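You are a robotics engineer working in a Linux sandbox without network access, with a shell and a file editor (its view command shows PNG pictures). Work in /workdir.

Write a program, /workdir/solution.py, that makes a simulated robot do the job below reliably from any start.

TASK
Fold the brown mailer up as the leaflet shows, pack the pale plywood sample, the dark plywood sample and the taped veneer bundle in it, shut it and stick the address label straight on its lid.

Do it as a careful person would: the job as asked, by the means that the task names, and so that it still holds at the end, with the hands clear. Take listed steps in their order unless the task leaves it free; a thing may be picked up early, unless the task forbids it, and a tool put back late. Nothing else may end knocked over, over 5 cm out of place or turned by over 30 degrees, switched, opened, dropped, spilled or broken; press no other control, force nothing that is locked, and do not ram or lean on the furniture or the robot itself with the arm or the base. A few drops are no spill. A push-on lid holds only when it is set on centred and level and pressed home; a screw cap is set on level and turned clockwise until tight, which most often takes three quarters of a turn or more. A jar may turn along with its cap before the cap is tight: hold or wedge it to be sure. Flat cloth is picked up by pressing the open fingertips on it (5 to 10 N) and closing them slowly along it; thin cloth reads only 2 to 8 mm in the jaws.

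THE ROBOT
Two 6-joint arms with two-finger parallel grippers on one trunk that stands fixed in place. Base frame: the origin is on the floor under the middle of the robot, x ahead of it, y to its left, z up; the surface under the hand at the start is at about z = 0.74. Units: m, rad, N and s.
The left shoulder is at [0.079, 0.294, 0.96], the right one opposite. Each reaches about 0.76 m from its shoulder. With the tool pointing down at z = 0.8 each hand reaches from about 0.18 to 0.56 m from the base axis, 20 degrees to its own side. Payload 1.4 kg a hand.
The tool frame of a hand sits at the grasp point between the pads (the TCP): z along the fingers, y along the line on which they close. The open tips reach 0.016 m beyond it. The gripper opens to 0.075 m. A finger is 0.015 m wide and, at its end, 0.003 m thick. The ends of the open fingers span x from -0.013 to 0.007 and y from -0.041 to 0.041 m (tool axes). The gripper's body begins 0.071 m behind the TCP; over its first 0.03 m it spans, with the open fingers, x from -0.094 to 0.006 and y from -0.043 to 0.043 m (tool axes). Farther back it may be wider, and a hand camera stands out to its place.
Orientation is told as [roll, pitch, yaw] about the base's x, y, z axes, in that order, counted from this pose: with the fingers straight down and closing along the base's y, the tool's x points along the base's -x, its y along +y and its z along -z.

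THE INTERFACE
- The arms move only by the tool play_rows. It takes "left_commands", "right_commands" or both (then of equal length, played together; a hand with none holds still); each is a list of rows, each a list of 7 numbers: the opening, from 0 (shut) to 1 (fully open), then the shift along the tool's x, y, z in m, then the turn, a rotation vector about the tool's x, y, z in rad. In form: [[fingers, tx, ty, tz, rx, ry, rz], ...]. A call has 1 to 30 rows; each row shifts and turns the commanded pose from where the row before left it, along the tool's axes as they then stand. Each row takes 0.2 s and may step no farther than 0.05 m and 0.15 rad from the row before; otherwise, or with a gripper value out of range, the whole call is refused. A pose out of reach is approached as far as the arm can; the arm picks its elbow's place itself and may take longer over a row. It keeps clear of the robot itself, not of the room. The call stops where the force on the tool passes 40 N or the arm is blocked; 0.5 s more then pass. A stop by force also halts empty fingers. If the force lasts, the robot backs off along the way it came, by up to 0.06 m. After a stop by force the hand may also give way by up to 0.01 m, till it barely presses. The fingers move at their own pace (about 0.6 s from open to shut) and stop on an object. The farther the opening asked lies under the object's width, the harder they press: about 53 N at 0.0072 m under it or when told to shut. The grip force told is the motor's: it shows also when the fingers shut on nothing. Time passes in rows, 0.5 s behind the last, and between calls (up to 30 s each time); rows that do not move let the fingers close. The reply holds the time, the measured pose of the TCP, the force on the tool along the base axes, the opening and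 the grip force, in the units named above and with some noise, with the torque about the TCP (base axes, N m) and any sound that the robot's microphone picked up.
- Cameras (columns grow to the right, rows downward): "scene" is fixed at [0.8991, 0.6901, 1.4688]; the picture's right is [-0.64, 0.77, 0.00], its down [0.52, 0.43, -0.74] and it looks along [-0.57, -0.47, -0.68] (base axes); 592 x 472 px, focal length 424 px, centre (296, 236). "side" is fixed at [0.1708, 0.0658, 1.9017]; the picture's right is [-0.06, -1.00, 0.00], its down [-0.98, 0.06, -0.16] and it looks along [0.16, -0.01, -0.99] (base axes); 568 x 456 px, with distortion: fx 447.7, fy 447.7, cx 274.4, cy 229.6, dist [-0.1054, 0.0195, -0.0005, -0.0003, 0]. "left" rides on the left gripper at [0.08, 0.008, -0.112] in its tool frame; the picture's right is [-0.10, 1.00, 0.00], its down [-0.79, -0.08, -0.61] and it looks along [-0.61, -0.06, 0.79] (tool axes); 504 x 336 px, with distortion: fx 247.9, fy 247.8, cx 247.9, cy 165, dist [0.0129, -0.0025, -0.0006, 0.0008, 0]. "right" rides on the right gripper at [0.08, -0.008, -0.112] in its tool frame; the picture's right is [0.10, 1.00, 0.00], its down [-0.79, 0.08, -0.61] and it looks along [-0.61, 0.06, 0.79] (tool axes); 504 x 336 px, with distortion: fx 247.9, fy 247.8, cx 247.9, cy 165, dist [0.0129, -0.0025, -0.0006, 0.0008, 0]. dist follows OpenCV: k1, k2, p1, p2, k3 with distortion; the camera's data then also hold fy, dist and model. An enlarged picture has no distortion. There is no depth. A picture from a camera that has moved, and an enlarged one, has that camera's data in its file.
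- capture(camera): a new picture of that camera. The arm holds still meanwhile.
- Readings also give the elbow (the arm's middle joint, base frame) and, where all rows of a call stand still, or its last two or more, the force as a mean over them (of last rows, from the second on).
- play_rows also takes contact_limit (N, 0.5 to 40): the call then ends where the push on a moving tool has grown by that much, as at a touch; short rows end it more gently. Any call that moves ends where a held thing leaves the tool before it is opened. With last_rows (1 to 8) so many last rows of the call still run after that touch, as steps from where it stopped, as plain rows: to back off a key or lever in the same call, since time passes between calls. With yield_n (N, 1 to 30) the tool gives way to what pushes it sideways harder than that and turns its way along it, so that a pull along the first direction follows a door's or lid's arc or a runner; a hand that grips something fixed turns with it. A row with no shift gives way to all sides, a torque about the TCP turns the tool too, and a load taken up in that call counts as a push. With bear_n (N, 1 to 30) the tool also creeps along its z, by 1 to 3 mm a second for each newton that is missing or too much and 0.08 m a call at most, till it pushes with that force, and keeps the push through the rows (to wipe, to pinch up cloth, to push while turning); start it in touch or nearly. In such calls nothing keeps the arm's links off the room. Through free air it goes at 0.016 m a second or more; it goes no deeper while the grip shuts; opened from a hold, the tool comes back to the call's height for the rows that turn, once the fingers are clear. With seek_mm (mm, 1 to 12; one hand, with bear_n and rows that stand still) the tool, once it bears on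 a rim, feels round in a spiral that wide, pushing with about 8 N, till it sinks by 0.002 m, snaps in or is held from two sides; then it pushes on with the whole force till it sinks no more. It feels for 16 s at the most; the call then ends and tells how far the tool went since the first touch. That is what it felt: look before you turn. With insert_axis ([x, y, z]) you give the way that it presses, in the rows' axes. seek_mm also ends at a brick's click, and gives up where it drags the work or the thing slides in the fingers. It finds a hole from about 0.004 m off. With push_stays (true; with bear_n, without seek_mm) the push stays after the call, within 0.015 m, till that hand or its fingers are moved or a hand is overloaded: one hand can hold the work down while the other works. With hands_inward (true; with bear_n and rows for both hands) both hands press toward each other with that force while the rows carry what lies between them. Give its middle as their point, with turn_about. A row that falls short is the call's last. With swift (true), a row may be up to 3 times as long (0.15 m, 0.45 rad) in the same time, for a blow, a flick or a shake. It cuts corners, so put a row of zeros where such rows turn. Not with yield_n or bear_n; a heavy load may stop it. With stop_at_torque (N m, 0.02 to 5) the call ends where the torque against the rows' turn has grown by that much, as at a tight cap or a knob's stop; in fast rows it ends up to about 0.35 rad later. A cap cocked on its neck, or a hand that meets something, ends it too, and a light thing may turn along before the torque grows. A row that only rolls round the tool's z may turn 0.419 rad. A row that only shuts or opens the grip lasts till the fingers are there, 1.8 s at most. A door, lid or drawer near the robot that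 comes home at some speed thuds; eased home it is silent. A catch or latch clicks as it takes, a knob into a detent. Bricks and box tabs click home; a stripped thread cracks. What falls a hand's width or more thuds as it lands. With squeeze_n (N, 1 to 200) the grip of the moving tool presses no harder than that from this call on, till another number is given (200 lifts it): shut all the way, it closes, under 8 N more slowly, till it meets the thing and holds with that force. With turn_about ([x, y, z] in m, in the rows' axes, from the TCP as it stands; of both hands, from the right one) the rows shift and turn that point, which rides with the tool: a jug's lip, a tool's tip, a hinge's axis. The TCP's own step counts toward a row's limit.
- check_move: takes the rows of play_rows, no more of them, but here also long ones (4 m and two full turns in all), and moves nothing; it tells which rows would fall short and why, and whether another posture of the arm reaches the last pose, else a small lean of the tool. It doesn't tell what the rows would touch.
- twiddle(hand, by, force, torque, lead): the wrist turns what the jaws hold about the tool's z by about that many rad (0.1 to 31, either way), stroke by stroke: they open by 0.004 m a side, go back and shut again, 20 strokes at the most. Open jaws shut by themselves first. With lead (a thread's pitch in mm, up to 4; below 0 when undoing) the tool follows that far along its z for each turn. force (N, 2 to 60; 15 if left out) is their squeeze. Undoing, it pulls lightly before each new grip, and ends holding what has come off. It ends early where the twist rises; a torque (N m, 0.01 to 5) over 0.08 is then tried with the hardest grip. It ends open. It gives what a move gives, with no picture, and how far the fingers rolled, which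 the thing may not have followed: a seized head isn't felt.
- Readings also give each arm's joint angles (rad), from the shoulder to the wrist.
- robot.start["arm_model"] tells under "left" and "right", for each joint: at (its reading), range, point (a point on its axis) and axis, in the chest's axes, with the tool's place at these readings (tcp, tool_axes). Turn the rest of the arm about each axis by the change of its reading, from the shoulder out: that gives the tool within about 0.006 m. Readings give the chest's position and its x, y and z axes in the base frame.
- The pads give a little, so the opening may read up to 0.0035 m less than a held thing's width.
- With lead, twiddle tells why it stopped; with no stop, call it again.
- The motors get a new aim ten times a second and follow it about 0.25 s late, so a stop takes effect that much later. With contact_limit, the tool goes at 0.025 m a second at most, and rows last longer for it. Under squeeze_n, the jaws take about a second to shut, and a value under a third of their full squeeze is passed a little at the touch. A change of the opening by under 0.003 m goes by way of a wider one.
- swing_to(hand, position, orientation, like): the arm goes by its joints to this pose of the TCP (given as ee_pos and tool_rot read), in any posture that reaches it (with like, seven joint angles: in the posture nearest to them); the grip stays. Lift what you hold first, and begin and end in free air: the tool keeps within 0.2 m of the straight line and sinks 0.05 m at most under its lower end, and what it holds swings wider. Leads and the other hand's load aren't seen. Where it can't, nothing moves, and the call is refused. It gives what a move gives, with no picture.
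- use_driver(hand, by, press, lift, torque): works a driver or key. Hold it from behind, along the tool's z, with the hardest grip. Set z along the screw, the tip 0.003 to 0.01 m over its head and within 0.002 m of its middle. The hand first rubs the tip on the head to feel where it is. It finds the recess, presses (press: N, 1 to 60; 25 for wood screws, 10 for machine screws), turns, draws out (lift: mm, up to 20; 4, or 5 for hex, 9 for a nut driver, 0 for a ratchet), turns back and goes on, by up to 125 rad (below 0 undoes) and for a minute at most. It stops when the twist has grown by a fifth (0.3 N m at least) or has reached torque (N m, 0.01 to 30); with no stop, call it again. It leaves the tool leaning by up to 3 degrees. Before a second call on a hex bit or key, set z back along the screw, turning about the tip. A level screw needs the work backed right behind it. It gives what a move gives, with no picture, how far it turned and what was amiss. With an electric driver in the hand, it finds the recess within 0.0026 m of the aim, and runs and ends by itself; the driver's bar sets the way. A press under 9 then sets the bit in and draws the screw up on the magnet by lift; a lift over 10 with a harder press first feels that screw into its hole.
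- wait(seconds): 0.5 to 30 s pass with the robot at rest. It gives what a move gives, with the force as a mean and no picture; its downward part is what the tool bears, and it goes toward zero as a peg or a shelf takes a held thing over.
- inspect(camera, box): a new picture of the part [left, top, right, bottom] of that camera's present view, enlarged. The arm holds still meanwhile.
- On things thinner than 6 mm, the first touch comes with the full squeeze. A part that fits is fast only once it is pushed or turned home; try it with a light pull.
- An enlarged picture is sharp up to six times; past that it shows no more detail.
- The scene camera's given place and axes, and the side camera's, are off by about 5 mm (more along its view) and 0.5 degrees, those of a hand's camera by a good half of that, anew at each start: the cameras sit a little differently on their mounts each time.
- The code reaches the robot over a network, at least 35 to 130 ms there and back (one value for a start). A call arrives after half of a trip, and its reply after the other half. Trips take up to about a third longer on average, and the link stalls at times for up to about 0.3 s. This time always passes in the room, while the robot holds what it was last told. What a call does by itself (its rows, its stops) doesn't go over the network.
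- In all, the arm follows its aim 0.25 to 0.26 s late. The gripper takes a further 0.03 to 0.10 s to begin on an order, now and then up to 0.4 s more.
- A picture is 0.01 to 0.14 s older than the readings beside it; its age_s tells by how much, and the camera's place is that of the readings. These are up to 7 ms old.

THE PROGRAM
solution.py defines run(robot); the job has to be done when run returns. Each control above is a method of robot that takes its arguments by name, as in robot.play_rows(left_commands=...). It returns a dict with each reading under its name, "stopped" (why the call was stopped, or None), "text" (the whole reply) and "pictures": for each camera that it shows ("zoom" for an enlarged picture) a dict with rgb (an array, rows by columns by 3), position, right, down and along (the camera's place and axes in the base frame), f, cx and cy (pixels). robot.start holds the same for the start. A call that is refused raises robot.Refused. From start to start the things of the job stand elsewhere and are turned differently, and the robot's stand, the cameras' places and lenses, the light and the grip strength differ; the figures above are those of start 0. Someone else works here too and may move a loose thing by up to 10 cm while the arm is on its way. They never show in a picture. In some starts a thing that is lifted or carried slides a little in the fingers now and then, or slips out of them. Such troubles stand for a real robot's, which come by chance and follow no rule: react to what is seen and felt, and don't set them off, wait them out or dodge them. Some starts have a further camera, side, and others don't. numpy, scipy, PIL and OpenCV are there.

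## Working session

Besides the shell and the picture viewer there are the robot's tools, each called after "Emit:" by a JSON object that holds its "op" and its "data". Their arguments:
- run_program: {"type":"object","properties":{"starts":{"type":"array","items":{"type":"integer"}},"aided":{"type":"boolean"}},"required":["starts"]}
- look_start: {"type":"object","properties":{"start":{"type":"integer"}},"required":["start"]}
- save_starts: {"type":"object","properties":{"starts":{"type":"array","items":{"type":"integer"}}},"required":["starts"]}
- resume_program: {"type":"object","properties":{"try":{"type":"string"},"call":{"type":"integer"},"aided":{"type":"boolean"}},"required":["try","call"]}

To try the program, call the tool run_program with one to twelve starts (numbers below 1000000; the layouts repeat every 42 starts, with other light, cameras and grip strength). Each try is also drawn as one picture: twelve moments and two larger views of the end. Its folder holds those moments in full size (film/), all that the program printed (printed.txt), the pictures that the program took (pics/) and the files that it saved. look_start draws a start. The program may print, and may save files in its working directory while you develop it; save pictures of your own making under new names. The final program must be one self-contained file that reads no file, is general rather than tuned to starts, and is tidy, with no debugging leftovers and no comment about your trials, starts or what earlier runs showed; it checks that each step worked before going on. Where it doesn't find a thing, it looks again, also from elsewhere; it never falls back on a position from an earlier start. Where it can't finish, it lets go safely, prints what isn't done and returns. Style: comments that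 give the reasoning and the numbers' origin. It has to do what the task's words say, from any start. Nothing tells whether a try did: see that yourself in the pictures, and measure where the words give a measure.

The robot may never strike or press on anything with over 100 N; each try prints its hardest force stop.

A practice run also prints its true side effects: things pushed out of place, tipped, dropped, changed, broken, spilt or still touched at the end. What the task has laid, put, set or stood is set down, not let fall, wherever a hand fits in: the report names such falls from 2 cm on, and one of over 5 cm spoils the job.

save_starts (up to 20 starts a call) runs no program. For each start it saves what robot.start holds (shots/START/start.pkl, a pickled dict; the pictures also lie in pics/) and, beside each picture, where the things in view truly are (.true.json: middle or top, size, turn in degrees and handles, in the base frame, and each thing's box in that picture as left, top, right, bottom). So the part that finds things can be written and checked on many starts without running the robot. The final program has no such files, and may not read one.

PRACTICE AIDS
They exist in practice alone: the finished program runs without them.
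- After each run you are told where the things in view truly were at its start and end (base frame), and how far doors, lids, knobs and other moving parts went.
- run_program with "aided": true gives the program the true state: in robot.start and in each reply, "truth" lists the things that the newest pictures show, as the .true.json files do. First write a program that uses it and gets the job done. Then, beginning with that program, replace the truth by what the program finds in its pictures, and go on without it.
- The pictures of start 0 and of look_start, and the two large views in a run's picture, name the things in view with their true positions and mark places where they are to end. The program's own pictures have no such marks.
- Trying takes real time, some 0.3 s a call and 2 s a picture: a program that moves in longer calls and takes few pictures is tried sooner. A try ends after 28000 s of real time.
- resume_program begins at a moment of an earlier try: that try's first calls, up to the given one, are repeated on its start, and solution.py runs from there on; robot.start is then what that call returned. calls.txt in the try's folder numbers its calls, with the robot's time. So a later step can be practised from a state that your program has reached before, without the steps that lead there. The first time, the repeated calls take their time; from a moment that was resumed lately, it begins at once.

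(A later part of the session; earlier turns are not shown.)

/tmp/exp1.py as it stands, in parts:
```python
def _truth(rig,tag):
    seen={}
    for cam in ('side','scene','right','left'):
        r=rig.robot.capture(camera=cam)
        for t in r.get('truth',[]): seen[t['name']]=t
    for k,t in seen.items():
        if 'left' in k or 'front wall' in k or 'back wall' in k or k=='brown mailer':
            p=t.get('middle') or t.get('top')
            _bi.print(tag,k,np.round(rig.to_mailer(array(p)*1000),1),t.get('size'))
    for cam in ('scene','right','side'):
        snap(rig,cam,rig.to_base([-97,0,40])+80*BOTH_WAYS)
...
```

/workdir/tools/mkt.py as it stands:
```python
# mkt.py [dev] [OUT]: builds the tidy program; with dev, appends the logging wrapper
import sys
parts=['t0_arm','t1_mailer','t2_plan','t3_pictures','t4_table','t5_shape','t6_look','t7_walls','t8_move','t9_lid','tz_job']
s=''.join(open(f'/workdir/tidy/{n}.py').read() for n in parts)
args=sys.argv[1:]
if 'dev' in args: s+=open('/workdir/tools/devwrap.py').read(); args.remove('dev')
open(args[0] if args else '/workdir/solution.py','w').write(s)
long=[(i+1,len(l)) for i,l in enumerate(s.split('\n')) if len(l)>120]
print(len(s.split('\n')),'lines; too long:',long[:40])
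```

```bash
cd /workdir; sed -i "s/p=t.get('middle') or t.get('top')/p=t.get('centre') or t.get('top')/; s/t.get('size'))/t.get('size'),t.get('yaw'),t.get('tilt'),t.get('foot_top_z'))/; s/for t in r.get('truth',\[\]): seen/T=r.get('truth',[])\n        for t in (T['things'] if isinstance(T,dict) else T): seen/" /tmp/exp1.py; python3 tools/mkres.py 075/406 576 /tmp/exp1.py; head -12 /tmp/exp1.py
```

```text
3553 lines; too long: []
{'scene': array([ 0. , -0. ,  0. , -1.8, -1.6,  2.8]), 'side': array([ 0. , -0. , -0. ,  1.5,  0.6, 10.1])} 233375
def _truth(rig,tag):
    seen={}
    for cam in ('side','scene','right','left'):
        r=rig.robot.capture(camera=cam)
        T=r.get('truth',[])
        for t in (T['things'] if isinstance(T,dict) else T): seen[t['name']]=t
    for k,t in seen.items():
        if 'left' in k or 'front wall' in k or 'back wall' in k or k=='brown mailer':
            p=t.get('centre') or t.get('top')
            _bi.print(tag,k,np.round(rig.to_mailer(array(p)*1000),1),t.get('size'),t.get('yaw'),t.get('tilt'),t.get('foot_top_z'))
    for cam in ('scene','right','side'):
        snap(rig,cam,rig.to_base([-97,0,40])+80*BOTH_WAYS)
```

Emit:
{"op": "resume_program", "data": {"try": "075_start406", "call": 576, "aided": true}}

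```text
start 406: the program ran to its end; ended at 1087 s after 32 calls; force stops 0; side effects: sample box right back ear is still touched; sample box left side is still touched; sample box left inner is still touched; picture: runs/076_start406/film.png
truly, at the start (base frame, m): brown mailer middle [0.438, 0.194, 0.741], turned -93.0 degrees; pale plywood sample middle [0.326, 0.511, 0.749], turned -67.0 degrees; brown mailer inside top [0.442, 0.194, 0.743], turned -93.0 degrees; dark plywood sample middle [0.652, 0.427, 0.749], turned 8.0 degrees; taped veneer bundle middle [0.468, -0.326, 0.749], turned -120.0 degrees; address label middle [0.581, -0.182, 0.815], turned -60.0 degrees; brown mailer left front ear middle [0.352, 0.325, 0.741], turned to -0.0 degrees (shut 90.0, open 0.0); brown mailer front wall middle [0.345, 0.198, 0.741], turned to 0.0 degrees (shut 90.0, open 0.0); brown mailer left outer wall middle [0.444, 0.329, 0.741], turned to 0.0 degrees (shut 90.0, open 0.0); brown mailer left wall top middle [0.446, 0.364, 0.741], turned to 0.0 degrees (shut 90.0, open 0.0); brown mailer left inner wall middle [0.447, 0.398, 0.741], turned to 0.0 degrees (shut 90.0, open 0.0); brown mailer right front ear middle [0.341, 0.071, 0.741], turned to -0.0 degrees (shut 90.0, open 0.0); brown mailer left back ear middle [0.535, 0.317, 0.741], turned to 0.0 degrees (shut 90.0, open 0.0); brown mailer back wall middle [0.531, 0.19, 0.741], turned to -0.0 degrees (shut 90.0, open 0.0); brown mailer right outer wall middle [0.432, 0.059, 0.741], turned to 0.0 degrees (shut 90.0, open 0.0); brown mailer right wall top middle [0.43, 0.024, 0.741], turned to 0.0 degrees (shut 90.0, open 0.0)
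truly, at the end (base frame, m): brown mailer middle [0.401, 0.118, 0.741], turned -104.0 degrees; pale plywood sample middle [0.412, 0.547, 0.749], turned -60.0 degrees; brown mailer inside top [0.404, 0.117, 0.743], turned -104.0 degrees; dark plywood sample middle [0.524, 0.572, 0.749], turned 1.0 degrees; taped veneer bundle middle [0.468, -0.326, 0.749], turned -120.0 degrees; address label middle [0.581, -0.182, 0.815], turned -60.0 degrees; brown mailer left outer wall middle [0.426, 0.217, 0.773], turned to 90.2 degrees (shut 90.0, open 0.0); brown mailer left inner wall middle [0.425, 0.211, 0.776], turned to 115.2 degrees (shut 90.0, open 0.0); brown mailer right back ear middle [0.409, 0.011, 0.772], turned to 87.6 degrees (shut 90.0, open 0.0); brown mailer left front ear middle [0.389, 0.224, 0.775], turned to 89.8 degrees (shut 90.0, open 0.0); brown mailer left wall top middle [0.426, 0.214, 0.806], turned to 64.6 degrees (shut 90.0, open 0.0); brown mailer left back ear middle [0.459, 0.206, 0.772], turned to 89.8 degrees (shut 90.0, open 0.0); brown mailer right outer wall middle [0.368, -0.011, 0.754], turned to 23.4 degrees (shut 90.0, open 0.0); brown mailer right front ear middle [0.338, 0.028, 0.775], turned to 86.0 degrees (shut 90.0, open 0.0); brown mailer right wall top middle [0.36, -0.042, 0.768], turned to 1.2 degrees (shut 90.0, open 0.0); brown mailer right lid wing middle [0.435, -0.01, 0.865], turned to 0.1 degrees (shut 90.0, open 0.0)
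truly, parts that move: brown mailer left front ear turns from 90 (shut) to 0 (open) degrees: -0 at the start, -1.2 to 144.4 on the way, 89.8 at the end; brown mailer front wall turns from 90 (shut) to 0 (open) degrees: 0 at the start, 0 to 135.8 on the way, 79.4 at the end; brown mailer left outer wall turns from 90 (shut) to 0 (open) degrees: 0 at the start, -0.4 to 90.4 on the way, 90.2 at the end; brown mailer left wall top turns from 90 (shut) to 0 (open) degrees: 0 at the start, -0.6 to 75.1 on the way, 64.6 at the end; brown mailer left inner wall turns from 90 (shut) to 0 (open) degrees: 0 at the start, -0.5 to 116.8 on the way, 115.2 at the end; brown mailer right front ear turns from 90 (shut) to 0 (open) degrees: -0 at the start, -2.7 to 145.9 on the way, 86 at the end; brown mailer left back ear turns from 90 (shut) to 0 (open) degrees: 0 at the start, -0.3 to 149.3 on the way, 89.8 at the end; brown mailer back wall turns from 90 (shut) to 0 (open) degrees: -0 at the start, -0.9 to 88.3 on the way, 88.2 at the end
clicked False 9.2
A brown mailer [  0.7 -11.8   1. ] [0.206, 0.123, 0.003] -104.0 0 [0.74, 0.743]
A brown mailer left outer wall [-101.5  -12.4   33. ] None None None None
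A brown mailer left inner wall [-95.4 -11.8  36. ] None None None None
A brown mailer left front ear [-99.  -49.9  35. ] None None None None
A brown mailer left wall top [-98.5 -11.6  66. ] None None None None
A brown mailer left back ear [-99.1  22.3  32. ] None None None None
```

```bash
cd /workdir; python3 tools/mkt.py; python3 tools/undef.py /workdir/solution.py; ls -la solution.py; ls runs | tail -3; ls runs/076_start406/pics | tail -20; tail -5 runs/076_start406/calls.txt; ps aux --sort=-%cpu | head -5 | cut -c1-150
```

```text
3553 lines; too long: []
unused {'rig', 'hand'} ['Posed', 'poses']
unused {'angle'} ['Push', '<lambda>']
unused globals ['__builtins__', '__doc__', 'run']
-rw-r--r-- 1 agent agent 180356 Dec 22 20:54 solution.py
075_start406
075_start407
076_start406
628_zoom.json
628_zoom.png
655_side.json
655_side.png
656_scene.json
656_scene.png
657_right.json
657_right.png
658_left.json
658_left.png
659_zoom.json
659_zoom.png
660_zoom.json
660_zoom.png
661_zoom.json
661_zoom.png
604 1087.2 s capture
605 1087.2 s capture
606 1087.3 s inspect
607 1087.3 s inspect
608 1087.4 s inspect
USER       PID %CPU %MEM    VSZ   RSS TTY      STAT START   TIME COMMAND
root         1  0.6  0.3  68096 14984 ?        S<Ll 11:59   3:17 /process_api --firecracker-init --addr 0.0.0.0:2024 --max-ws-buffer-size 32768 --bloc
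root        15  0.0  0.0      0     0 ?        I    11:59   0:06 [rcu_preempt]
root        43  0.0  0.0      0     0 ?        SN   11:59   0:05 [khugepaged]
```

Emit:
{"op": "run_program", "data": {"starts": [382,383,384,385,386,387,388,389,390,391], "aided": false}}

```text
start 382: the program ran to its end; ended at 1535 s after 843 calls; force stops 0; side effects: none; picture: runs/077_start382/film.png
truly, at the start (base frame, m): brown mailer middle [0.322, 0.089, 0.741], turned -105.0 degrees; pale plywood sample middle [0.249, 0.47, 0.749], turned -109.0 degrees; brown mailer inside top [0.326, 0.088, 0.743], turned -105.0 degrees; dark plywood sample middle [0.434, 0.461, 0.749], turned 38.0 degrees; taped veneer bundle middle [0.294, -0.247, 0.749], turned 131.0 degrees; address label middle [0.515, -0.251, 0.815], turned -56.0 degrees; brown mailer left inner wall middle [0.376, 0.286, 0.741], turned to 0.0 degrees (shut 90.0, open 0.0); brown mailer left wall top middle [0.367, 0.253, 0.741], turned to 0.0 degrees (shut 90.0, open 0.0); brown mailer left outer wall middle [0.357, 0.22, 0.741], turned to 0.0 degrees (shut 90.0, open 0.0); brown mailer left front ear middle [0.267, 0.236, 0.741], turned to -0.0 degrees (shut 90.0, open 0.0); brown mailer left back ear middle [0.444, 0.188, 0.741], turned to 0.0 degrees (shut 90.0, open 0.0); brown mailer left lid wing middle [0.531, 0.152, 0.741], turned to 0.0 degrees (shut 90.0, open 0.0); brown mailer front wall middle [0.232, 0.114, 0.741], turned to 0.0 degrees (shut 90.0, open 0.0); brown mailer back wall middle [0.412, 0.065, 0.741], turned to -0.0 degrees (shut 90.0, open 0.0); label feeder middle [0.547, -0.23, 0.777], turned -56.0 degrees; brown mailer right inner wall middle [0.268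, -0.108, 0.741], turned to 0.0 degrees (shut 90.0, open 0.0)
truly, at the end (base frame, m): brown mailer middle [0.384, 0.106, 0.741], turned -91.0 degrees; pale plywood sample middle [0.391, 0.102, 0.77], turned 176.0 degrees; brown mailer inside top [0.388, 0.106, 0.743], turned -91.0 degrees; dark plywood sample middle [0.391, 0.135, 0.752], turned -1.0 degrees; taped veneer bundle middle [0.39, 0.072, 0.752], turned 179.0 degrees; address label middle [0.388, 0.085, 0.803], turned -91.0 degrees; brown mailer left wall top middle [0.387, 0.206, 0.805], turned to 80.0 degrees (shut 90.0, open 0.0); brown mailer left front ear middle [0.352, 0.207, 0.772], turned to 89.5 degrees (shut 90.0, open 0.0); brown mailer left outer wall middle [0.387, 0.21, 0.773], turned to 89.6 degrees (shut 90.0, open 0.0); brown mailer left inner wall middle [0.387, 0.203, 0.775], turned to 99.3 degrees (shut 90.0, open 0.0); brown mailer left lid wing middle [0.395, 0.193, 0.779], turned to 102.9 degrees (shut 90.0, open 0.0); brown mailer lid middle [0.393, 0.106, 0.802], turned to 98.5 degrees (shut 90.0, open 0.0); brown mailer left back ear middle [0.424, 0.205, 0.775], turned to 89.6 degrees (shut 90.0, open 0.0); brown mailer front wall middle [0.322, 0.108, 0.773], turned to 88.3 degrees (shut 90.0, open 0.0); brown mailer tuck flap middle [0.329, 0.108, 0.772], turned to 80.3 degrees (shut 90.0, open 0.0); brown mailer back wall middle [0.449, 0.105, 0.773], turned to 83.7 degrees (shut 90.0, open 0.0)
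truly, parts that move: brown mailer left inner wall turns from 90 (shut) to 0 (open) degrees: 0 at the start, -0.2 to 110 on the way, 99.3 at the end; brown mailer left wall top turns from 90 (shut) to 0 (open) degrees: 0 at the start, -0.3 to 87.7 on the way, 80 at the end; brown mailer left outer wall turns from 90 (shut) to 0 (open) degrees: 0 at the start, 0 to 90.4 on the way, 89.6 at the end; brown mailer left front ear turns from 90 (shut) to 0 (open) degrees: -0 at the start, -14.9 to 146 on the way, 89.5 at the end; brown mailer left back ear turns from 90 (shut) to 0 (open) degrees: 0 at the start, 0 to 140 on the way, 89.6 at the end; brown mailer left lid wing turns from 90 (shut) to 0 (open) degrees: 0 at the start, 0 to 172 on the way, 102.9 at the end; brown mailer front wall turns from 90 (shut) to 0 (open) degrees: 0 at the start, 0 to 142 on the way, 88.3 at the end; brown mailer back wall turns from 90 (shut) to 0 (open) degrees: -0 at the start, -0.2 to 89.2 on the way, 83.7 at the end
Trying again: the ear slips out of the jaws.
Done: the mailer is packed and shut, and its label is straight to 0 degrees.

start 383: the program ran to its end; ended at 1356 s after 738 calls; force stops 0; side effects: none; picture: runs/077_start383/film.png
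truly, at the start (base frame, m): brown mailer middle [0.513, 0.09, 0.741], turned 146.0 degrees; pale plywood sample middle [0.33, 0.344, 0.749], turned 159.0 degrees; brown mailer inside top [0.511, 0.086, 0.743], turned 146.0 degrees; dark plywood sample middle [0.494, 0.38, 0.749], turned 36.0 degrees; taped veneer bundle middle [0.368, -0.365, 0.749], turned -10.0 degrees; address label middle [0.641, -0.166, 0.815], turned -98.0 degrees; brown mailer right inner wall middle [0.345, 0.205, 0.741], turned to 0.0 degrees (shut 90.0, open 0.0); brown mailer right wall top middle [0.373, 0.185, 0.741], turned to 0.0 degrees (shut 90.0, open 0.0); brown mailer right back ear middle [0.356, 0.086, 0.741], turned to 0.0 degrees (shut 90.0, open 0.0); brown mailer right outer wall middle [0.402, 0.166, 0.741], turned to 0.0 degrees (shut 90.0, open 0.0); brown mailer right lid wing middle [0.313, 0.002, 0.741], turned to 0.0 degrees (shut 90.0, open 0.0); brown mailer right front ear middle [0.46, 0.237, 0.741], turned to -0.0 degrees (shut 90.0, open 0.0); brown mailer back wall middle [0.461, 0.013, 0.741], turned to -0.0 degrees (shut 90.0, open 0.0); brown mailer tuck flap middle [0.36, -0.135, 0.741], turned to -0.0 degrees (shut 90.0, open 0.0); brown mailer lid middle [0.409, -0.063, 0.741], turned to -0.0 degrees (shut 90.0, open 0.0); brown mailer front wall middle [0.566, 0.166, 0.741], turned to 0.0 degrees (shut 90.0, open 0.0)
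truly, at the end (base frame, m): brown mailer middle [0.419, 0.036, 0.741], turned -79.0 degrees; pale plywood sample middle [0.424, 0.038, 0.77], turned 11.0 degrees; brown mailer inside top [0.423, 0.036, 0.743], turned -79.0 degrees; dark plywood sample middle [0.419, 0.067, 0.752], turned 11.0 degrees; taped veneer bundle middle [0.425, 0.005, 0.752], turned 9.0 degrees; address label middle [0.429, 0.015, 0.803], turned -80.0 degrees; brown mailer left wall top middle [0.4, 0.134, 0.805], turned to 80.0 degrees (shut 90.0, open 0.0); brown mailer left front ear middle [0.366, 0.127, 0.772], turned to 89.5 degrees (shut 90.0, open 0.0); brown mailer left outer wall middle [0.399, 0.137, 0.773], turned to 89.6 degrees (shut 90.0, open 0.0); brown mailer left inner wall middle [0.401, 0.13, 0.775], turned to 99.3 degrees (shut 90.0, open 0.0); brown mailer left lid wing middle [0.411, 0.122, 0.779], turned to 102.9 degrees (shut 90.0, open 0.0); brown mailer left back ear middle [0.437, 0.141, 0.775], turned to 89.5 degrees (shut 90.0, open 0.0); brown mailer right wall top middle [0.439, -0.063, 0.805], turned to 80.9 degrees (shut 90.0, open 0.0); brown mailer right front ear middle [0.405, -0.069, 0.772], turned to 89.5 degrees (shut 90.0, open 0.0); brown mailer lid middle [0.428, 0.037, 0.802], turned to 98.5 degrees (shut 90.0, open 0.0); brown mailer front wall middle [0.358, 0.024, 0.773], turned to 88.5 degrees (shut 90.0, open 0.0)
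truly, parts that move: brown mailer right inner wall turns from 90 (shut) to 0 (open) degrees: 0 at the start, 0 to 110.2 on the way, 98.3 at the end; brown mailer right wall top turns from 90 (shut) to 0 (open) degrees: 0 at the start, 0 to 98 on the way, 80.9 at the end; brown mailer right back ear turns from 90 (shut) to 0 (open) degrees: 0 at the start, 0 to 147 on the way, 89.7 at the end; brown mailer right outer wall turns from 90 (shut) to 0 (open) degrees: 0 at the start, -0.2 to 90.4 on the way, 89.6 at the end; brown mailer right lid wing turns from 90 (shut) to 0 (open) degrees: 0 at the start, 0 to 172 on the way, 102.9 at the end; brown mailer right front ear turns from 90 (shut) to 0 (open) degrees: -0 at the start, -18.9 to 144.5 on the way, 89.5 at the end; brown mailer back wall turns from 90 (shut) to 0 (open) degrees: -0 at the start, -0.1 to 89 on the way, 83.7 at the end; brown mailer tuck flap turns from 90 (shut) to 0 (open) degrees: -0 at the start, -0.6 to 115.2 on the way, 80.3 at the end
Done: the mailer is packed and shut, and its label is straight to 1 degrees.

start 384: the program ran to its end; ended at 1294 s after 698 calls; force stops 1, the hardest at 40 N; side effects: none; picture: runs/077_start384/film.png
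truly, at the start (base frame, m): brown mailer middle [0.47, 0.152, 0.741], turned -179.0 degrees; pale plywood sample middle [0.347, 0.494, 0.749], turned 139.0 degrees; brown mailer inside top [0.47, 0.148, 0.743], turned -179.0 degrees; dark plywood sample middle [0.55, 0.467, 0.749], turned -157.0 degrees; taped veneer bundle middle [0.325, -0.322, 0.749], turned 160.0 degrees; address label middle [0.508, -0.25, 0.815], turned -90.0 degrees; brown mailer right front ear middle [0.341, 0.241, 0.741], turned to -0.0 degrees (shut 90.0, open 0.0); brown mailer right wall top middle [0.3, 0.149, 0.741], turned to 0.0 degrees (shut 90.0, open 0.0); brown mailer right inner wall middle [0.266, 0.148, 0.741], turned to 0.0 degrees (shut 90.0, open 0.0); brown mailer right outer wall middle [0.335, 0.149, 0.741], turned to 0.0 degrees (shut 90.0, open 0.0); brown mailer right lid wing middle [0.358, -0.036, 0.741], turned to 0.0 degrees (shut 90.0, open 0.0); brown mailer front wall middle [0.468, 0.245, 0.741], turned to 0.0 degrees (shut 90.0, open 0.0); brown mailer right back ear middle [0.344, 0.058, 0.741], turned to 0.0 degrees (shut 90.0, open 0.0); brown mailer lid middle [0.474, -0.033, 0.741], turned to -0.0 degrees (shut 90.0, open 0.0); brown mailer tuck flap middle [0.475, -0.12, 0.741], turned to -0.0 degrees (shut 90.0, open 0.0); brown mailer back wall middle [0.472, 0.059, 0.741], turned to -0.0 degrees (shut 90.0, open 0.0)
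truly, at the end (base frame, m): brown mailer middle [0.434, 0.113, 0.741], turned -103.0 degrees; pale plywood sample middle [0.424, 0.081, 0.752], turned -14.0 degrees; brown mailer inside top [0.437, 0.112, 0.743], turned -103.0 degrees; dark plywood sample middle [0.438, 0.141, 0.752], turned 165.0 degrees; taped veneer bundle middle [0.429, 0.082, 0.77], turned 166.0 degrees; address label middle [0.433, 0.092, 0.803], turned -104.0 degrees; brown mailer left wall top middle [0.456, 0.211, 0.805], turned to 81.3 degrees (shut 90.0, open 0.0); brown mailer left front ear middle [0.422, 0.219, 0.773], turned to 89.5 degrees (shut 90.0, open 0.0); brown mailer front wall middle [0.373, 0.127, 0.773], turned to 88.0 degrees (shut 90.0, open 0.0); brown mailer tuck flap middle [0.38, 0.126, 0.772], turned to 80.3 degrees (shut 90.0, open 0.0); brown mailer left inner wall middle [0.455, 0.207, 0.775], turned to 98.0 degrees (shut 90.0, open 0.0); brown mailer left outer wall middle [0.457, 0.214, 0.773], turned to 89.6 degrees (shut 90.0, open 0.0); brown mailer left lid wing middle [0.462, 0.197, 0.779], turned to 100.3 degrees (shut 90.0, open 0.0); brown mailer lid middle [0.442, 0.111, 0.802], turned to 98.5 degrees (shut 90.0, open 0.0); brown mailer left back ear middle [0.493, 0.202, 0.775], turned to 89.7 degrees (shut 90.0, open 0.0); brown mailer right wall top middle [0.411, 0.016, 0.805], turned to 79.4 degrees (shut 90.0, open 0.0)
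truly, parts that move: brown mailer right front ear turns from 90 (shut) to 0 (open) degrees: -0 at the start, -25.6 to 137.2 on the way, 89.5 at the end; brown mailer right wall top turns from 90 (shut) to 0 (open) degrees: 0 at the start, -0.8 to 89.3 on the way, 79.4 at the end; brown mailer right inner wall turns from 90 (shut) to 0 (open) degrees: 0 at the start, -0.5 to 110.2 on the way, 99.9 at the end; brown mailer right outer wall turns from 90 (shut) to 0 (open) degrees: 0 at the start, -2.8 to 90.4 on the way, 89.6 at the end; brown mailer right lid wing turns from 90 (shut) to 0 (open) degrees: 0 at the start, 0 to 168 on the way, 100.3 at the end; brown mailer front wall turns from 90 (shut) to 0 (open) degrees: 0 at the start, 0 to 145.6 on the way, 88 at the end; brown mailer right back ear turns from 90 (shut) to 0 (open) degrees: 0 at the start, 0 to 143.6 on the way, 89.5 at the end; brown mailer lid turns from 90 (shut) to 0 (open) degrees: -0 at the start, -6 to 98.5 on the way, 98.5 at the end
Done: the mailer is packed and shut, and its label is straight to 1 degrees.

start 385: the program ran to its end; ended at 1310 s after 714 calls; force stops 0; side effects: none; picture: runs/077_start385/film.png
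truly, at the start (base frame, m): brown mailer middle [0.424, 0.028, 0.741], turned -119.0 degrees; pale plywood sample middle [0.392, 0.307, 0.749], turned -126.0 degrees; brown mailer inside top [0.427, 0.026, 0.743], turned -119.0 degrees; dark plywood sample middle [0.581, 0.372, 0.749], turned -15.0 degrees; taped veneer bundle middle [0.296, -0.358, 0.749], turned 31.0 degrees; address label middle [0.477, -0.392, 0.815], turned -64.0 degrees; brown mailer right inner wall middle [0.324, -0.151, 0.741], turned to 0.0 degrees (shut 90.0, open 0.0); brown mailer right wall top middle [0.34, -0.121, 0.741], turned to 0.0 degrees (shut 90.0, open 0.0); brown mailer left front ear middle [0.406, 0.183, 0.741], turned to -0.0 degrees (shut 90.0, open 0.0); brown mailer right outer wall middle [0.357, -0.09, 0.741], turned to 0.0 degrees (shut 90.0, open 0.0); brown mailer right front ear middle [0.281, -0.039, 0.741], turned to -0.0 degrees (shut 90.0, open 0.0); brown mailer front wall middle [0.343, 0.073, 0.741], turned to 0.0 degrees (shut 90.0, open 0.0); brown mailer right back ear middle [0.441, -0.128, 0.741], turned to 0.0 degrees (shut 90.0, open 0.0); brown mailer left outer wall middle [0.49, 0.145, 0.741], turned to 0.0 degrees (shut 90.0, open 0.0); brown mailer left wall top middle [0.507, 0.176, 0.741], turned to 0.0 degrees (shut 90.0, open 0.0); brown mailer left inner wall middle [0.523, 0.206, 0.741], turned to 0.0 degrees (shut 90.0, open 0.0)
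truly, at the end (base frame, m): brown mailer middle [0.411, -0.015, 0.741], turned -74.0 degrees; pale plywood sample middle [0.424, -0.046, 0.752], turned -162.0 degrees; brown mailer inside top [0.415, -0.014, 0.743], turned -74.0 degrees; dark plywood sample middle [0.418, -0.012, 0.77], turned 17.0 degrees; taped veneer bundle middle [0.409, 0.013, 0.752], turned -163.0 degrees; address label middle [0.422, -0.034, 0.805], turned -73.0 degrees; brown mailer left wall top middle [0.383, 0.081, 0.805], turned to 81.1 degrees (shut 90.0, open 0.0); brown mailer right wall top middle [0.439, -0.111, 0.805], turned to 85.4 degrees (shut 90.0, open 0.0); brown mailer right front ear middle [0.406, -0.121, 0.773], turned to 89.5 degrees (shut 90.0, open 0.0); brown mailer left front ear middle [0.349, 0.071, 0.773], turned to 89.5 degrees (shut 90.0, open 0.0); brown mailer left outer wall middle [0.382, 0.084, 0.773], turned to 89.6 degrees (shut 90.0, open 0.0); brown mailer left inner wall middle [0.384, 0.077, 0.775], turned to 98.2 degrees (shut 90.0, open 0.0); brown mailer left lid wing middle [0.394, 0.071, 0.779], turned to 101.8 degrees (shut 90.0, open 0.0); brown mailer left back ear middle [0.419, 0.091, 0.774], turned to 89.5 degrees (shut 90.0, open 0.0); brown mailer right outer wall middle [0.44, -0.115, 0.773], turned to 89.5 degrees (shut 90.0, open 0.0); brown mailer right inner wall middle [0.438, -0.108, 0.774], turned to 93.9 degrees (shut 90.0, open 0.0)
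truly, parts that move: brown mailer right inner wall turns from 90 (shut) to 0 (open) degrees: 0 at the start, -0.4 to 112 on the way, 93.9 at the end; brown mailer right wall top turns from 90 (shut) to 0 (open) degrees: 0 at the start, -0.6 to 88.7 on the way, 85.4 at the end; brown mailer left front ear turns from 90 (shut) to 0 (open) degrees: -0 at the start, -24.9 to 140.9 on the way, 89.5 at the end; brown mailer right outer wall turns from 90 (shut) to 0 (open) degrees: 0 at the start, 0 to 90.4 on the way, 89.5 at the end; brown mailer right front ear turns from 90 (shut) to 0 (open) degrees: -0 at the start, -24.9 to 136.6 on the way, 89.5 at the end; brown mailer front wall turns from 90 (shut) to 0 (open) degrees: 0 at the start, 0 to 145.3 on the way, 87.9 at the end; brown mailer right back ear turns from 90 (shut) to 0 (open) degrees: 0 at the start, 0 to 143.6 on the way, 89.7 at the end; brown mailer left outer wall turns from 90 (shut) to 0 (open) degrees: 0 at the start, 0 to 90.4 on the way, 89.6 at the end
Done: the mailer is packed and shut, and its label is straight to 0 degrees.

start 386: the program ran to its end; ended at 1274 s after 737 calls; force stops 1, the hardest at 40 N; side effects: none; picture: runs/077_start386/film.png
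truly, at the start (base frame, m): brown mailer middle [0.394, 0.018, 0.741], turned -116.0 degrees; pale plywood sample middle [0.363, 0.293, 0.749], turned 120.0 degrees; brown mailer inside top [0.398, 0.016, 0.743], turned -116.0 degrees; dark plywood sample middle [0.526, 0.448, 0.749], turned -57.0 degrees; taped veneer bundle middle [0.43, -0.428, 0.749], turned -118.0 degrees; address label middle [0.669, -0.284, 0.815], turned -123.0 degrees; brown mailer left front ear middle [0.368, 0.173, 0.741], turned to -0.0 degrees (shut 90.0, open 0.0); brown mailer left outer wall middle [0.453, 0.139, 0.741], turned to 0.0 degrees (shut 90.0, open 0.0); brown mailer left wall top middle [0.469, 0.171, 0.741], turned to 0.0 degrees (shut 90.0, open 0.0); brown mailer front wall middle [0.311, 0.059, 0.741], turned to 0.0 degrees (shut 90.0, open 0.0); brown mailer left inner wall middle [0.484, 0.201, 0.741], turned to 0.0 degrees (shut 90.0, open 0.0); brown mailer left back ear middle [0.532, 0.092, 0.741], turned to 0.0 degrees (shut 90.0, open 0.0); brown mailer back wall middle [0.478, -0.023, 0.741], turned to -0.0 degrees (shut 90.0, open 0.0); brown mailer right front ear middle [0.256, -0.056, 0.741], turned to -0.0 degrees (shut 90.0, open 0.0); brown mailer right outer wall middle [0.335, -0.103, 0.741], turned to 0.0 degrees (shut 90.0, open 0.0); brown mailer left lid wing middle [0.611, 0.04, 0.741], turned to 0.0 degrees (shut 90.0, open 0.0)
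truly, at the end (base frame, m): brown mailer middle [0.41, 0.032, 0.741], turned -76.0 degrees; pale plywood sample middle [0.406, 0.064, 0.752], turned -165.0 degrees; brown mailer inside top [0.414, 0.033, 0.743], turned -76.0 degrees; dark plywood sample middle [0.417, 0.032, 0.77], turned 14.0 degrees; taped veneer bundle middle [0.42, 0.001, 0.752], turned -164.0 degrees; address label middle [0.416, 0.013, 0.803], turned -75.0 degrees; brown mailer left wall top middle [0.385, 0.129, 0.805], turned to 79.5 degrees (shut 90.0, open 0.0); brown mailer left front ear middle [0.351, 0.12, 0.773], turned to 89.5 degrees (shut 90.0, open 0.0); brown mailer left outer wall middle [0.384, 0.132, 0.773], turned to 89.6 degrees (shut 90.0, open 0.0); brown mailer left inner wall middle [0.386, 0.125, 0.775], turned to 99.7 degrees (shut 90.0, open 0.0); brown mailer left lid wing middle [0.396, 0.119, 0.779], turned to 100.7 degrees (shut 90.0, open 0.0); brown mailer left back ear middle [0.421, 0.138, 0.774], turned to 89.5 degrees (shut 90.0, open 0.0); brown mailer right wall top middle [0.435, -0.065, 0.805], turned to 81.8 degrees (shut 90.0, open 0.0); brown mailer right front ear middle [0.4, -0.074, 0.773], turned to 89.5 degrees (shut 90.0, open 0.0); brown mailer lid middle [0.418, 0.034, 0.802], turned to 98.3 degrees (shut 90.0, open 0.0); brown mailer right outer wall middle [0.435, -0.068, 0.773], turned to 89.6 degrees (shut 90.0, open 0.0)
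truly, parts that move: brown mailer left front ear turns from 90 (shut) to 0 (open) degrees: -0 at the start, -4.5 to 148.2 on the way, 89.5 at the end; brown mailer left outer wall turns from 90 (shut) to 0 (open) degrees: 0 at the start, -0.1 to 90.4 on the way, 89.6 at the end; brown mailer left wall top turns from 90 (shut) to 0 (open) degrees: 0 at the start, 0 to 87.8 on the way, 79.5 at the end; brown mailer front wall turns from 90 (shut) to 0 (open) degrees: 0 at the start, 0 to 142 on the way, 88 at the end; brown mailer left inner wall turns from 90 (shut) to 0 (open) degrees: 0 at the start, 0 to 104.7 on the way, 99.7 at the end; brown mailer left back ear turns from 90 (shut) to 0 (open) degrees: 0 at the start, 0 to 146.3 on the way, 89.5 at the end; brown mailer back wall turns from 90 (shut) to 0 (open) degrees: -0 at the start, -0.2 to 90.1 on the way, 83.8 at the end; brown mailer right front ear turns from 90 (shut) to 0 (open) degrees: -0 at the start, -14.9 to 148.3 on the way, 89.5 at the end
Trying again: the second sample is not between the jaws.
Done: the mailer is packed and shut, and its label is straight to 0 degrees.

start 387: the program ran to its end; ended at 1391 s after 749 calls; force stops 0; side effects: none; picture: runs/077_start387/film.png
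truly, at the start (base frame, m): brown mailer middle [0.363, 0.085, 0.741], turned -106.0 degrees; pale plywood sample middle [0.385, 0.454, 0.749], turned -71.0 degrees; brown mailer inside top [0.367, 0.084, 0.743], turned -106.0 degrees; dark plywood sample middle [0.55, 0.417, 0.749], turned 68.0 degrees; taped veneer bundle middle [0.307, -0.278, 0.749], turned -157.0 degrees; address label middle [0.565, -0.177, 0.815], turned -102.0 degrees; brown mailer right inner wall middle [0.308, -0.112, 0.741], turned to 0.0 degrees (shut 90.0, open 0.0); brown mailer right wall top middle [0.317, -0.079, 0.741], turned to 0.0 degrees (shut 90.0, open 0.0); brown mailer left front ear middle [0.309, 0.232, 0.741], turned to -0.0 degrees (shut 90.0, open 0.0); brown mailer left inner wall middle [0.418, 0.282, 0.741], turned to 0.0 degrees (shut 90.0, open 0.0); brown mailer right outer wall middle [0.327, -0.045, 0.741], turned to 0.0 degrees (shut 90.0, open 0.0); brown mailer left wall top middle [0.408, 0.249, 0.741], turned to 0.0 degrees (shut 90.0, open 0.0); label feeder middle [0.602, -0.185, 0.777], turned -102.0 degrees; brown mailer right back ear middle [0.417, -0.062, 0.741], turned to 0.0 degrees (shut 90.0, open 0.0); brown mailer left outer wall middle [0.399, 0.215, 0.741], turned to 0.0 degrees (shut 90.0, open 0.0)
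truly, at the end (base frame, m): brown mailer middle [0.454, 0.092, 0.741], turned -106.0 degrees; pale plywood sample middle [0.468, 0.119, 0.752], turned -16.0 degrees; brown mailer inside top [0.458, 0.091, 0.743], turned -106.0 degrees; dark plywood sample middle [0.446, 0.064, 0.752], turned -17.0 degrees; taped veneer bundle middle [0.461, 0.088, 0.77], turned 165.0 degrees; address label middle [0.455, 0.077, 0.804], turned -105.0 degrees; brown mailer left wall top middle [0.481, 0.188, 0.805], turned to 83.0 degrees (shut 90.0, open 0.0); brown mailer left front ear middle [0.447, 0.198, 0.773], turned to 89.5 degrees (shut 90.0, open 0.0); brown mailer front wall middle [0.393, 0.109, 0.773], turned to 87.3 degrees (shut 90.0, open 0.0); brown mailer tuck flap middle [0.401, 0.107, 0.772], turned to 80.4 degrees (shut 90.0, open 0.0); brown mailer left inner wall middle [0.48, 0.185, 0.774], turned to 96.3 degrees (shut 90.0, open 0.0); brown mailer left outer wall middle [0.482, 0.191, 0.773], turned to 89.6 degrees (shut 90.0, open 0.0); brown mailer left lid wing middle [0.486, 0.173, 0.779], turned to 102.9 degrees (shut 90.0, open 0.0); brown mailer lid middle [0.462, 0.09, 0.802], turned to 98.4 degrees (shut 90.0, open 0.0); brown mailer left back ear middle [0.517, 0.178, 0.774], turned to 89.6 degrees (shut 90.0, open 0.0); brown mailer right wall top middle [0.426, -0.005, 0.805], turned to 79.7 degrees (shut 90.0, open 0.0)
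truly, parts that move: brown mailer right inner wall turns from 90 (shut) to 0 (open) degrees: 0 at the start, -0.2 to 110.3 on the way, 99.6 at the end; brown mailer right wall top turns from 90 (shut) to 0 (open) degrees: 0 at the start, -0.2 to 89 on the way, 79.7 at the end; brown mailer left front ear turns from 90 (shut) to 0 (open) degrees: -0 at the start, -16.7 to 145.4 on the way, 89.5 at the end; brown mailer left inner wall turns from 90 (shut) to 0 (open) degrees: 0 at the start, 0 to 109.8 on the way, 96.3 at the end; brown mailer right outer wall turns from 90 (shut) to 0 (open) degrees: 0 at the start, -1.5 to 90.4 on the way, 89.6 at the end; brown mailer left wall top turns from 90 (shut) to 0 (open) degrees: 0 at the start, 0 to 98.1 on the way, 83 at the end; brown mailer right back ear turns from 90 (shut) to 0 (open) degrees: 0 at the start, 0 to 145.2 on the way, 89.5 at the end; brown mailer left outer wall turns from 90 (shut) to 0 (open) degrees: 0 at the start, 0 to 90.4 on the way, 89.6 at the end
Done: the mailer is packed and shut, and its label is straight to 1 degrees.

start 388: the program ran to its end; ended at 1463 s after 769 calls; force stops 0; side effects: none; picture: runs/077_start388/film.png
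truly, at the start (base frame, m): brown mailer middle [0.422, 0.069, 0.741], turned -116.0 degrees; pale plywood sample middle [0.555, 0.474, 0.749], turned -95.0 degrees; brown mailer inside top [0.425, 0.067, 0.743], turned -116.0 degrees; dark plywood sample middle [0.396, 0.353, 0.749], turned -44.0 degrees; taped veneer bundle middle [0.351, -0.317, 0.749], turned -124.0 degrees; address label middle [0.471, -0.249, 0.815], turned -61.0 degrees; brown mailer right front ear middle [0.283, -0.006, 0.741], turned to -0.0 degrees (shut 90.0, open 0.0); brown mailer right inner wall middle [0.332, -0.115, 0.741], turned to 0.0 degrees (shut 90.0, open 0.0); brown mailer right wall top middle [0.347, -0.084, 0.741], turned to 0.0 degrees (shut 90.0, open 0.0); brown mailer left front ear middle [0.395, 0.224, 0.741], turned to -0.0 degrees (shut 90.0, open 0.0); brown mailer right outer wall middle [0.363, -0.053, 0.741], turned to 0.0 degrees (shut 90.0, open 0.0); brown mailer front wall middle [0.338, 0.109, 0.741], turned to 0.0 degrees (shut 90.0, open 0.0); brown mailer left outer wall middle [0.481, 0.19, 0.741], turned to 0.0 degrees (shut 90.0, open 0.0); brown mailer right back ear middle [0.448, -0.086, 0.741], turned to 0.0 degrees (shut 90.0, open 0.0); brown mailer left wall top middle [0.496, 0.222, 0.741], turned to 0.0 degrees (shut 90.0, open 0.0); brown mailer left inner wall middle [0.511, 0.253, 0.741], turned to 0.0 degrees (shut 90.0, open 0.0)
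truly, at the end (base frame, m): brown mailer middle [0.4, 0.118, 0.741], turned -101.0 degrees; pale plywood sample middle [0.403, 0.118, 0.77], turned 169.0 degrees; brown mailer inside top [0.404, 0.117, 0.743], turned -101.0 degrees; dark plywood sample middle [0.408, 0.148, 0.752], turned -11.0 degrees; taped veneer bundle middle [0.401, 0.085, 0.752], turned 168.0 degrees; address label middle [0.404, 0.096, 0.804], turned -101.0 degrees; brown mailer left wall top middle [0.419, 0.216, 0.805], turned to 81.5 degrees (shut 90.0, open 0.0); brown mailer left front ear middle [0.385, 0.223, 0.773], turned to 89.5 degrees (shut 90.0, open 0.0); brown mailer front wall middle [0.338, 0.13, 0.773], turned to 87.7 degrees (shut 90.0, open 0.0); brown mailer left inner wall middle [0.418, 0.213, 0.775], turned to 97.8 degrees (shut 90.0, open 0.0); brown mailer left outer wall middle [0.42, 0.22, 0.773], turned to 89.6 degrees (shut 90.0, open 0.0); brown mailer left lid wing middle [0.425, 0.204, 0.779], turned to 97.2 degrees (shut 90.0, open 0.0); brown mailer tuck flap middle [0.346, 0.128, 0.772], turned to 80.3 degrees (shut 90.0, open 0.0); brown mailer lid middle [0.408, 0.116, 0.802], turned to 98.4 degrees (shut 90.0, open 0.0); brown mailer left back ear middle [0.456, 0.209, 0.775], turned to 89.6 degrees (shut 90.0, open 0.0); label feeder middle [0.504, -0.23, 0.777], turned -61.0 degrees
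truly, parts that move: brown mailer right front ear turns from 90 (shut) to 0 (open) degrees: -0 at the start, -7.8 to 143.1 on the way, 89.5 at the end; brown mailer right inner wall turns from 90 (shut) to 0 (open) degrees: 0 at the start, -0.8 to 109.7 on the way, 99.8 at the end; brown mailer right wall top turns from 90 (shut) to 0 (open) degrees: 0 at the start, -1 to 89.2 on the way, 79.5 at the end; brown mailer left front ear turns from 90 (shut) to 0 (open) degrees: -0 at the start, -20 to 145.2 on the way, 89.5 at the end; brown mailer right outer wall turns from 90 (shut) to 0 (open) degrees: 0 at the start, -1.4 to 90.4 on the way, 89.6 at the end; brown mailer front wall turns from 90 (shut) to 0 (open) degrees: 0 at the start, 0 to 143.5 on the way, 87.7 at the end; brown mailer left outer wall turns from 90 (shut) to 0 (open) degrees: 0 at the start, 0 to 90.4 on the way, 89.6 at the end; brown mailer right back ear turns from 90 (shut) to 0 (open) degrees: 0 at the start, 0 to 140 on the way, 89.5 at the end
Done: the mailer is packed and shut, and its label is straight to 0 degrees.

start 389: the program ran to its end; ended at 1343 s after 743 calls; force stops 0; side effects: none; picture: runs/077_start389/film.png
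truly, at the start (base frame, m): brown mailer middle [0.336, -0.01, 0.741], turned -92.0 degrees; pale plywood sample middle [0.466, 0.264, 0.749], turned -44.0 degrees; brown mailer inside top [0.34, -0.01, 0.743], turned -92.0 degrees; dark plywood sample middle [0.421, 0.385, 0.749], turned 136.0 degrees; taped veneer bundle middle [0.285, -0.457, 0.749], turned -121.0 degrees; address label middle [0.626, -0.303, 0.815], turned -61.0 degrees; brown mailer right inner wall middle [0.329, -0.214, 0.741], turned to 0.0 degrees (shut 90.0, open 0.0); brown mailer right wall top middle [0.33, -0.18, 0.741], turned to 0.0 degrees (shut 90.0, open 0.0); brown mailer right outer wall middle [0.331, -0.145, 0.741], turned to 0.0 degrees (shut 90.0, open 0.0); brown mailer right back ear middle [0.423, -0.141, 0.741], turned to 0.0 degrees (shut 90.0, open 0.0); brown mailer left outer wall middle [0.34, 0.125, 0.741], turned to 0.0 degrees (shut 90.0, open 0.0); brown mailer right front ear middle [0.24, -0.134, 0.741], turned to -0.0 degrees (shut 90.0, open 0.0); brown mailer left wall top middle [0.341, 0.16, 0.741], turned to 0.0 degrees (shut 90.0, open 0.0); brown mailer left front ear middle [0.248, 0.12, 0.741], turned to -0.0 degrees (shut 90.0, open 0.0); brown mailer left inner wall middle [0.343, 0.194, 0.741], turned to 0.0 degrees (shut 90.0, open 0.0); brown mailer left back ear middle [0.432, 0.114, 0.741], turned to 0.0 degrees (shut 90.0, open 0.0)
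truly, at the end (base frame, m): brown mailer middle [0.438, 0.001, 0.741], turned -77.0 degrees; pale plywood sample middle [0.441, -0.001, 0.77], turned 12.0 degrees; brown mailer inside top [0.442, 0.002, 0.743], turned -77.0 degrees; dark plywood sample middle [0.436, 0.03, 0.752], turned -169.0 degrees; taped veneer bundle middle [0.448, -0.03, 0.752], turned 13.0 degrees; address label middle [0.448, -0.02, 0.803], turned -78.0 degrees; brown mailer left wall top middle [0.416, 0.099, 0.805], turned to 79.9 degrees (shut 90.0, open 0.0); brown mailer left outer wall middle [0.415, 0.102, 0.773], turned to 89.6 degrees (shut 90.0, open 0.0); brown mailer right wall top middle [0.461, -0.097, 0.805], turned to 82.2 degrees (shut 90.0, open 0.0); brown mailer right front ear middle [0.426, -0.104, 0.773], turned to 89.5 degrees (shut 90.0, open 0.0); brown mailer left inner wall middle [0.417, 0.095, 0.775], turned to 99.4 degrees (shut 90.0, open 0.0); brown mailer left lid wing middle [0.427, 0.087, 0.779], turned to 102.9 degrees (shut 90.0, open 0.0); brown mailer right outer wall middle [0.461, -0.1, 0.773], turned to 89.6 degrees (shut 90.0, open 0.0); brown mailer right inner wall middle [0.46, -0.093, 0.774], turned to 97.0 degrees (shut 90.0, open 0.0); brown mailer right lid wing middle [0.466, -0.082, 0.779], turned to 101.8 degrees (shut 90.0, open 0.0); brown mailer front wall middle [0.377, -0.013, 0.773], turned to 88.0 degrees (shut 90.0, open 0.0)
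truly, parts that move: brown mailer right inner wall turns from 90 (shut) to 0 (open) degrees: 0 at the start, 0 to 109.4 on the way, 97 at the end; brown mailer right wall top turns from 90 (shut) to 0 (open) degrees: 0 at the start, 0 to 98.4 on the way, 82.2 at the end; brown mailer right outer wall turns from 90 (shut) to 0 (open) degrees: 0 at the start, 0 to 90.4 on the way, 89.6 at the end; brown mailer right back ear turns from 90 (shut) to 0 (open) degrees: 0 at the start, 0 to 144.6 on the way, 89.7 at the end; brown mailer left outer wall turns from 90 (shut) to 0 (open) degrees: 0 at the start, -0.4 to 90.4 on the way, 89.6 at the end; brown mailer right front ear turns from 90 (shut) to 0 (open) degrees: -0 at the start, -21.5 to 144.8 on the way, 89.5 at the end; brown mailer left wall top turns from 90 (shut) to 0 (open) degrees: 0 at the start, 0 to 89.4 on the way, 79.9 at the end; brown mailer left front ear turns from 90 (shut) to 0 (open) degrees: -0 at the start, -9.2 to 143.3 on the way, 89.5 at the end
Trying again: a held thing left the jaws.
Trying again: a held thing left the jaws.
Done: the mailer is packed and shut, and its label is straight to 0 degrees.

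start 390: the program ran to its end; ended at 1320 s after 731 calls; force stops 1, the hardest at 40 N; side effects: none; picture: runs/077_start390/film.png
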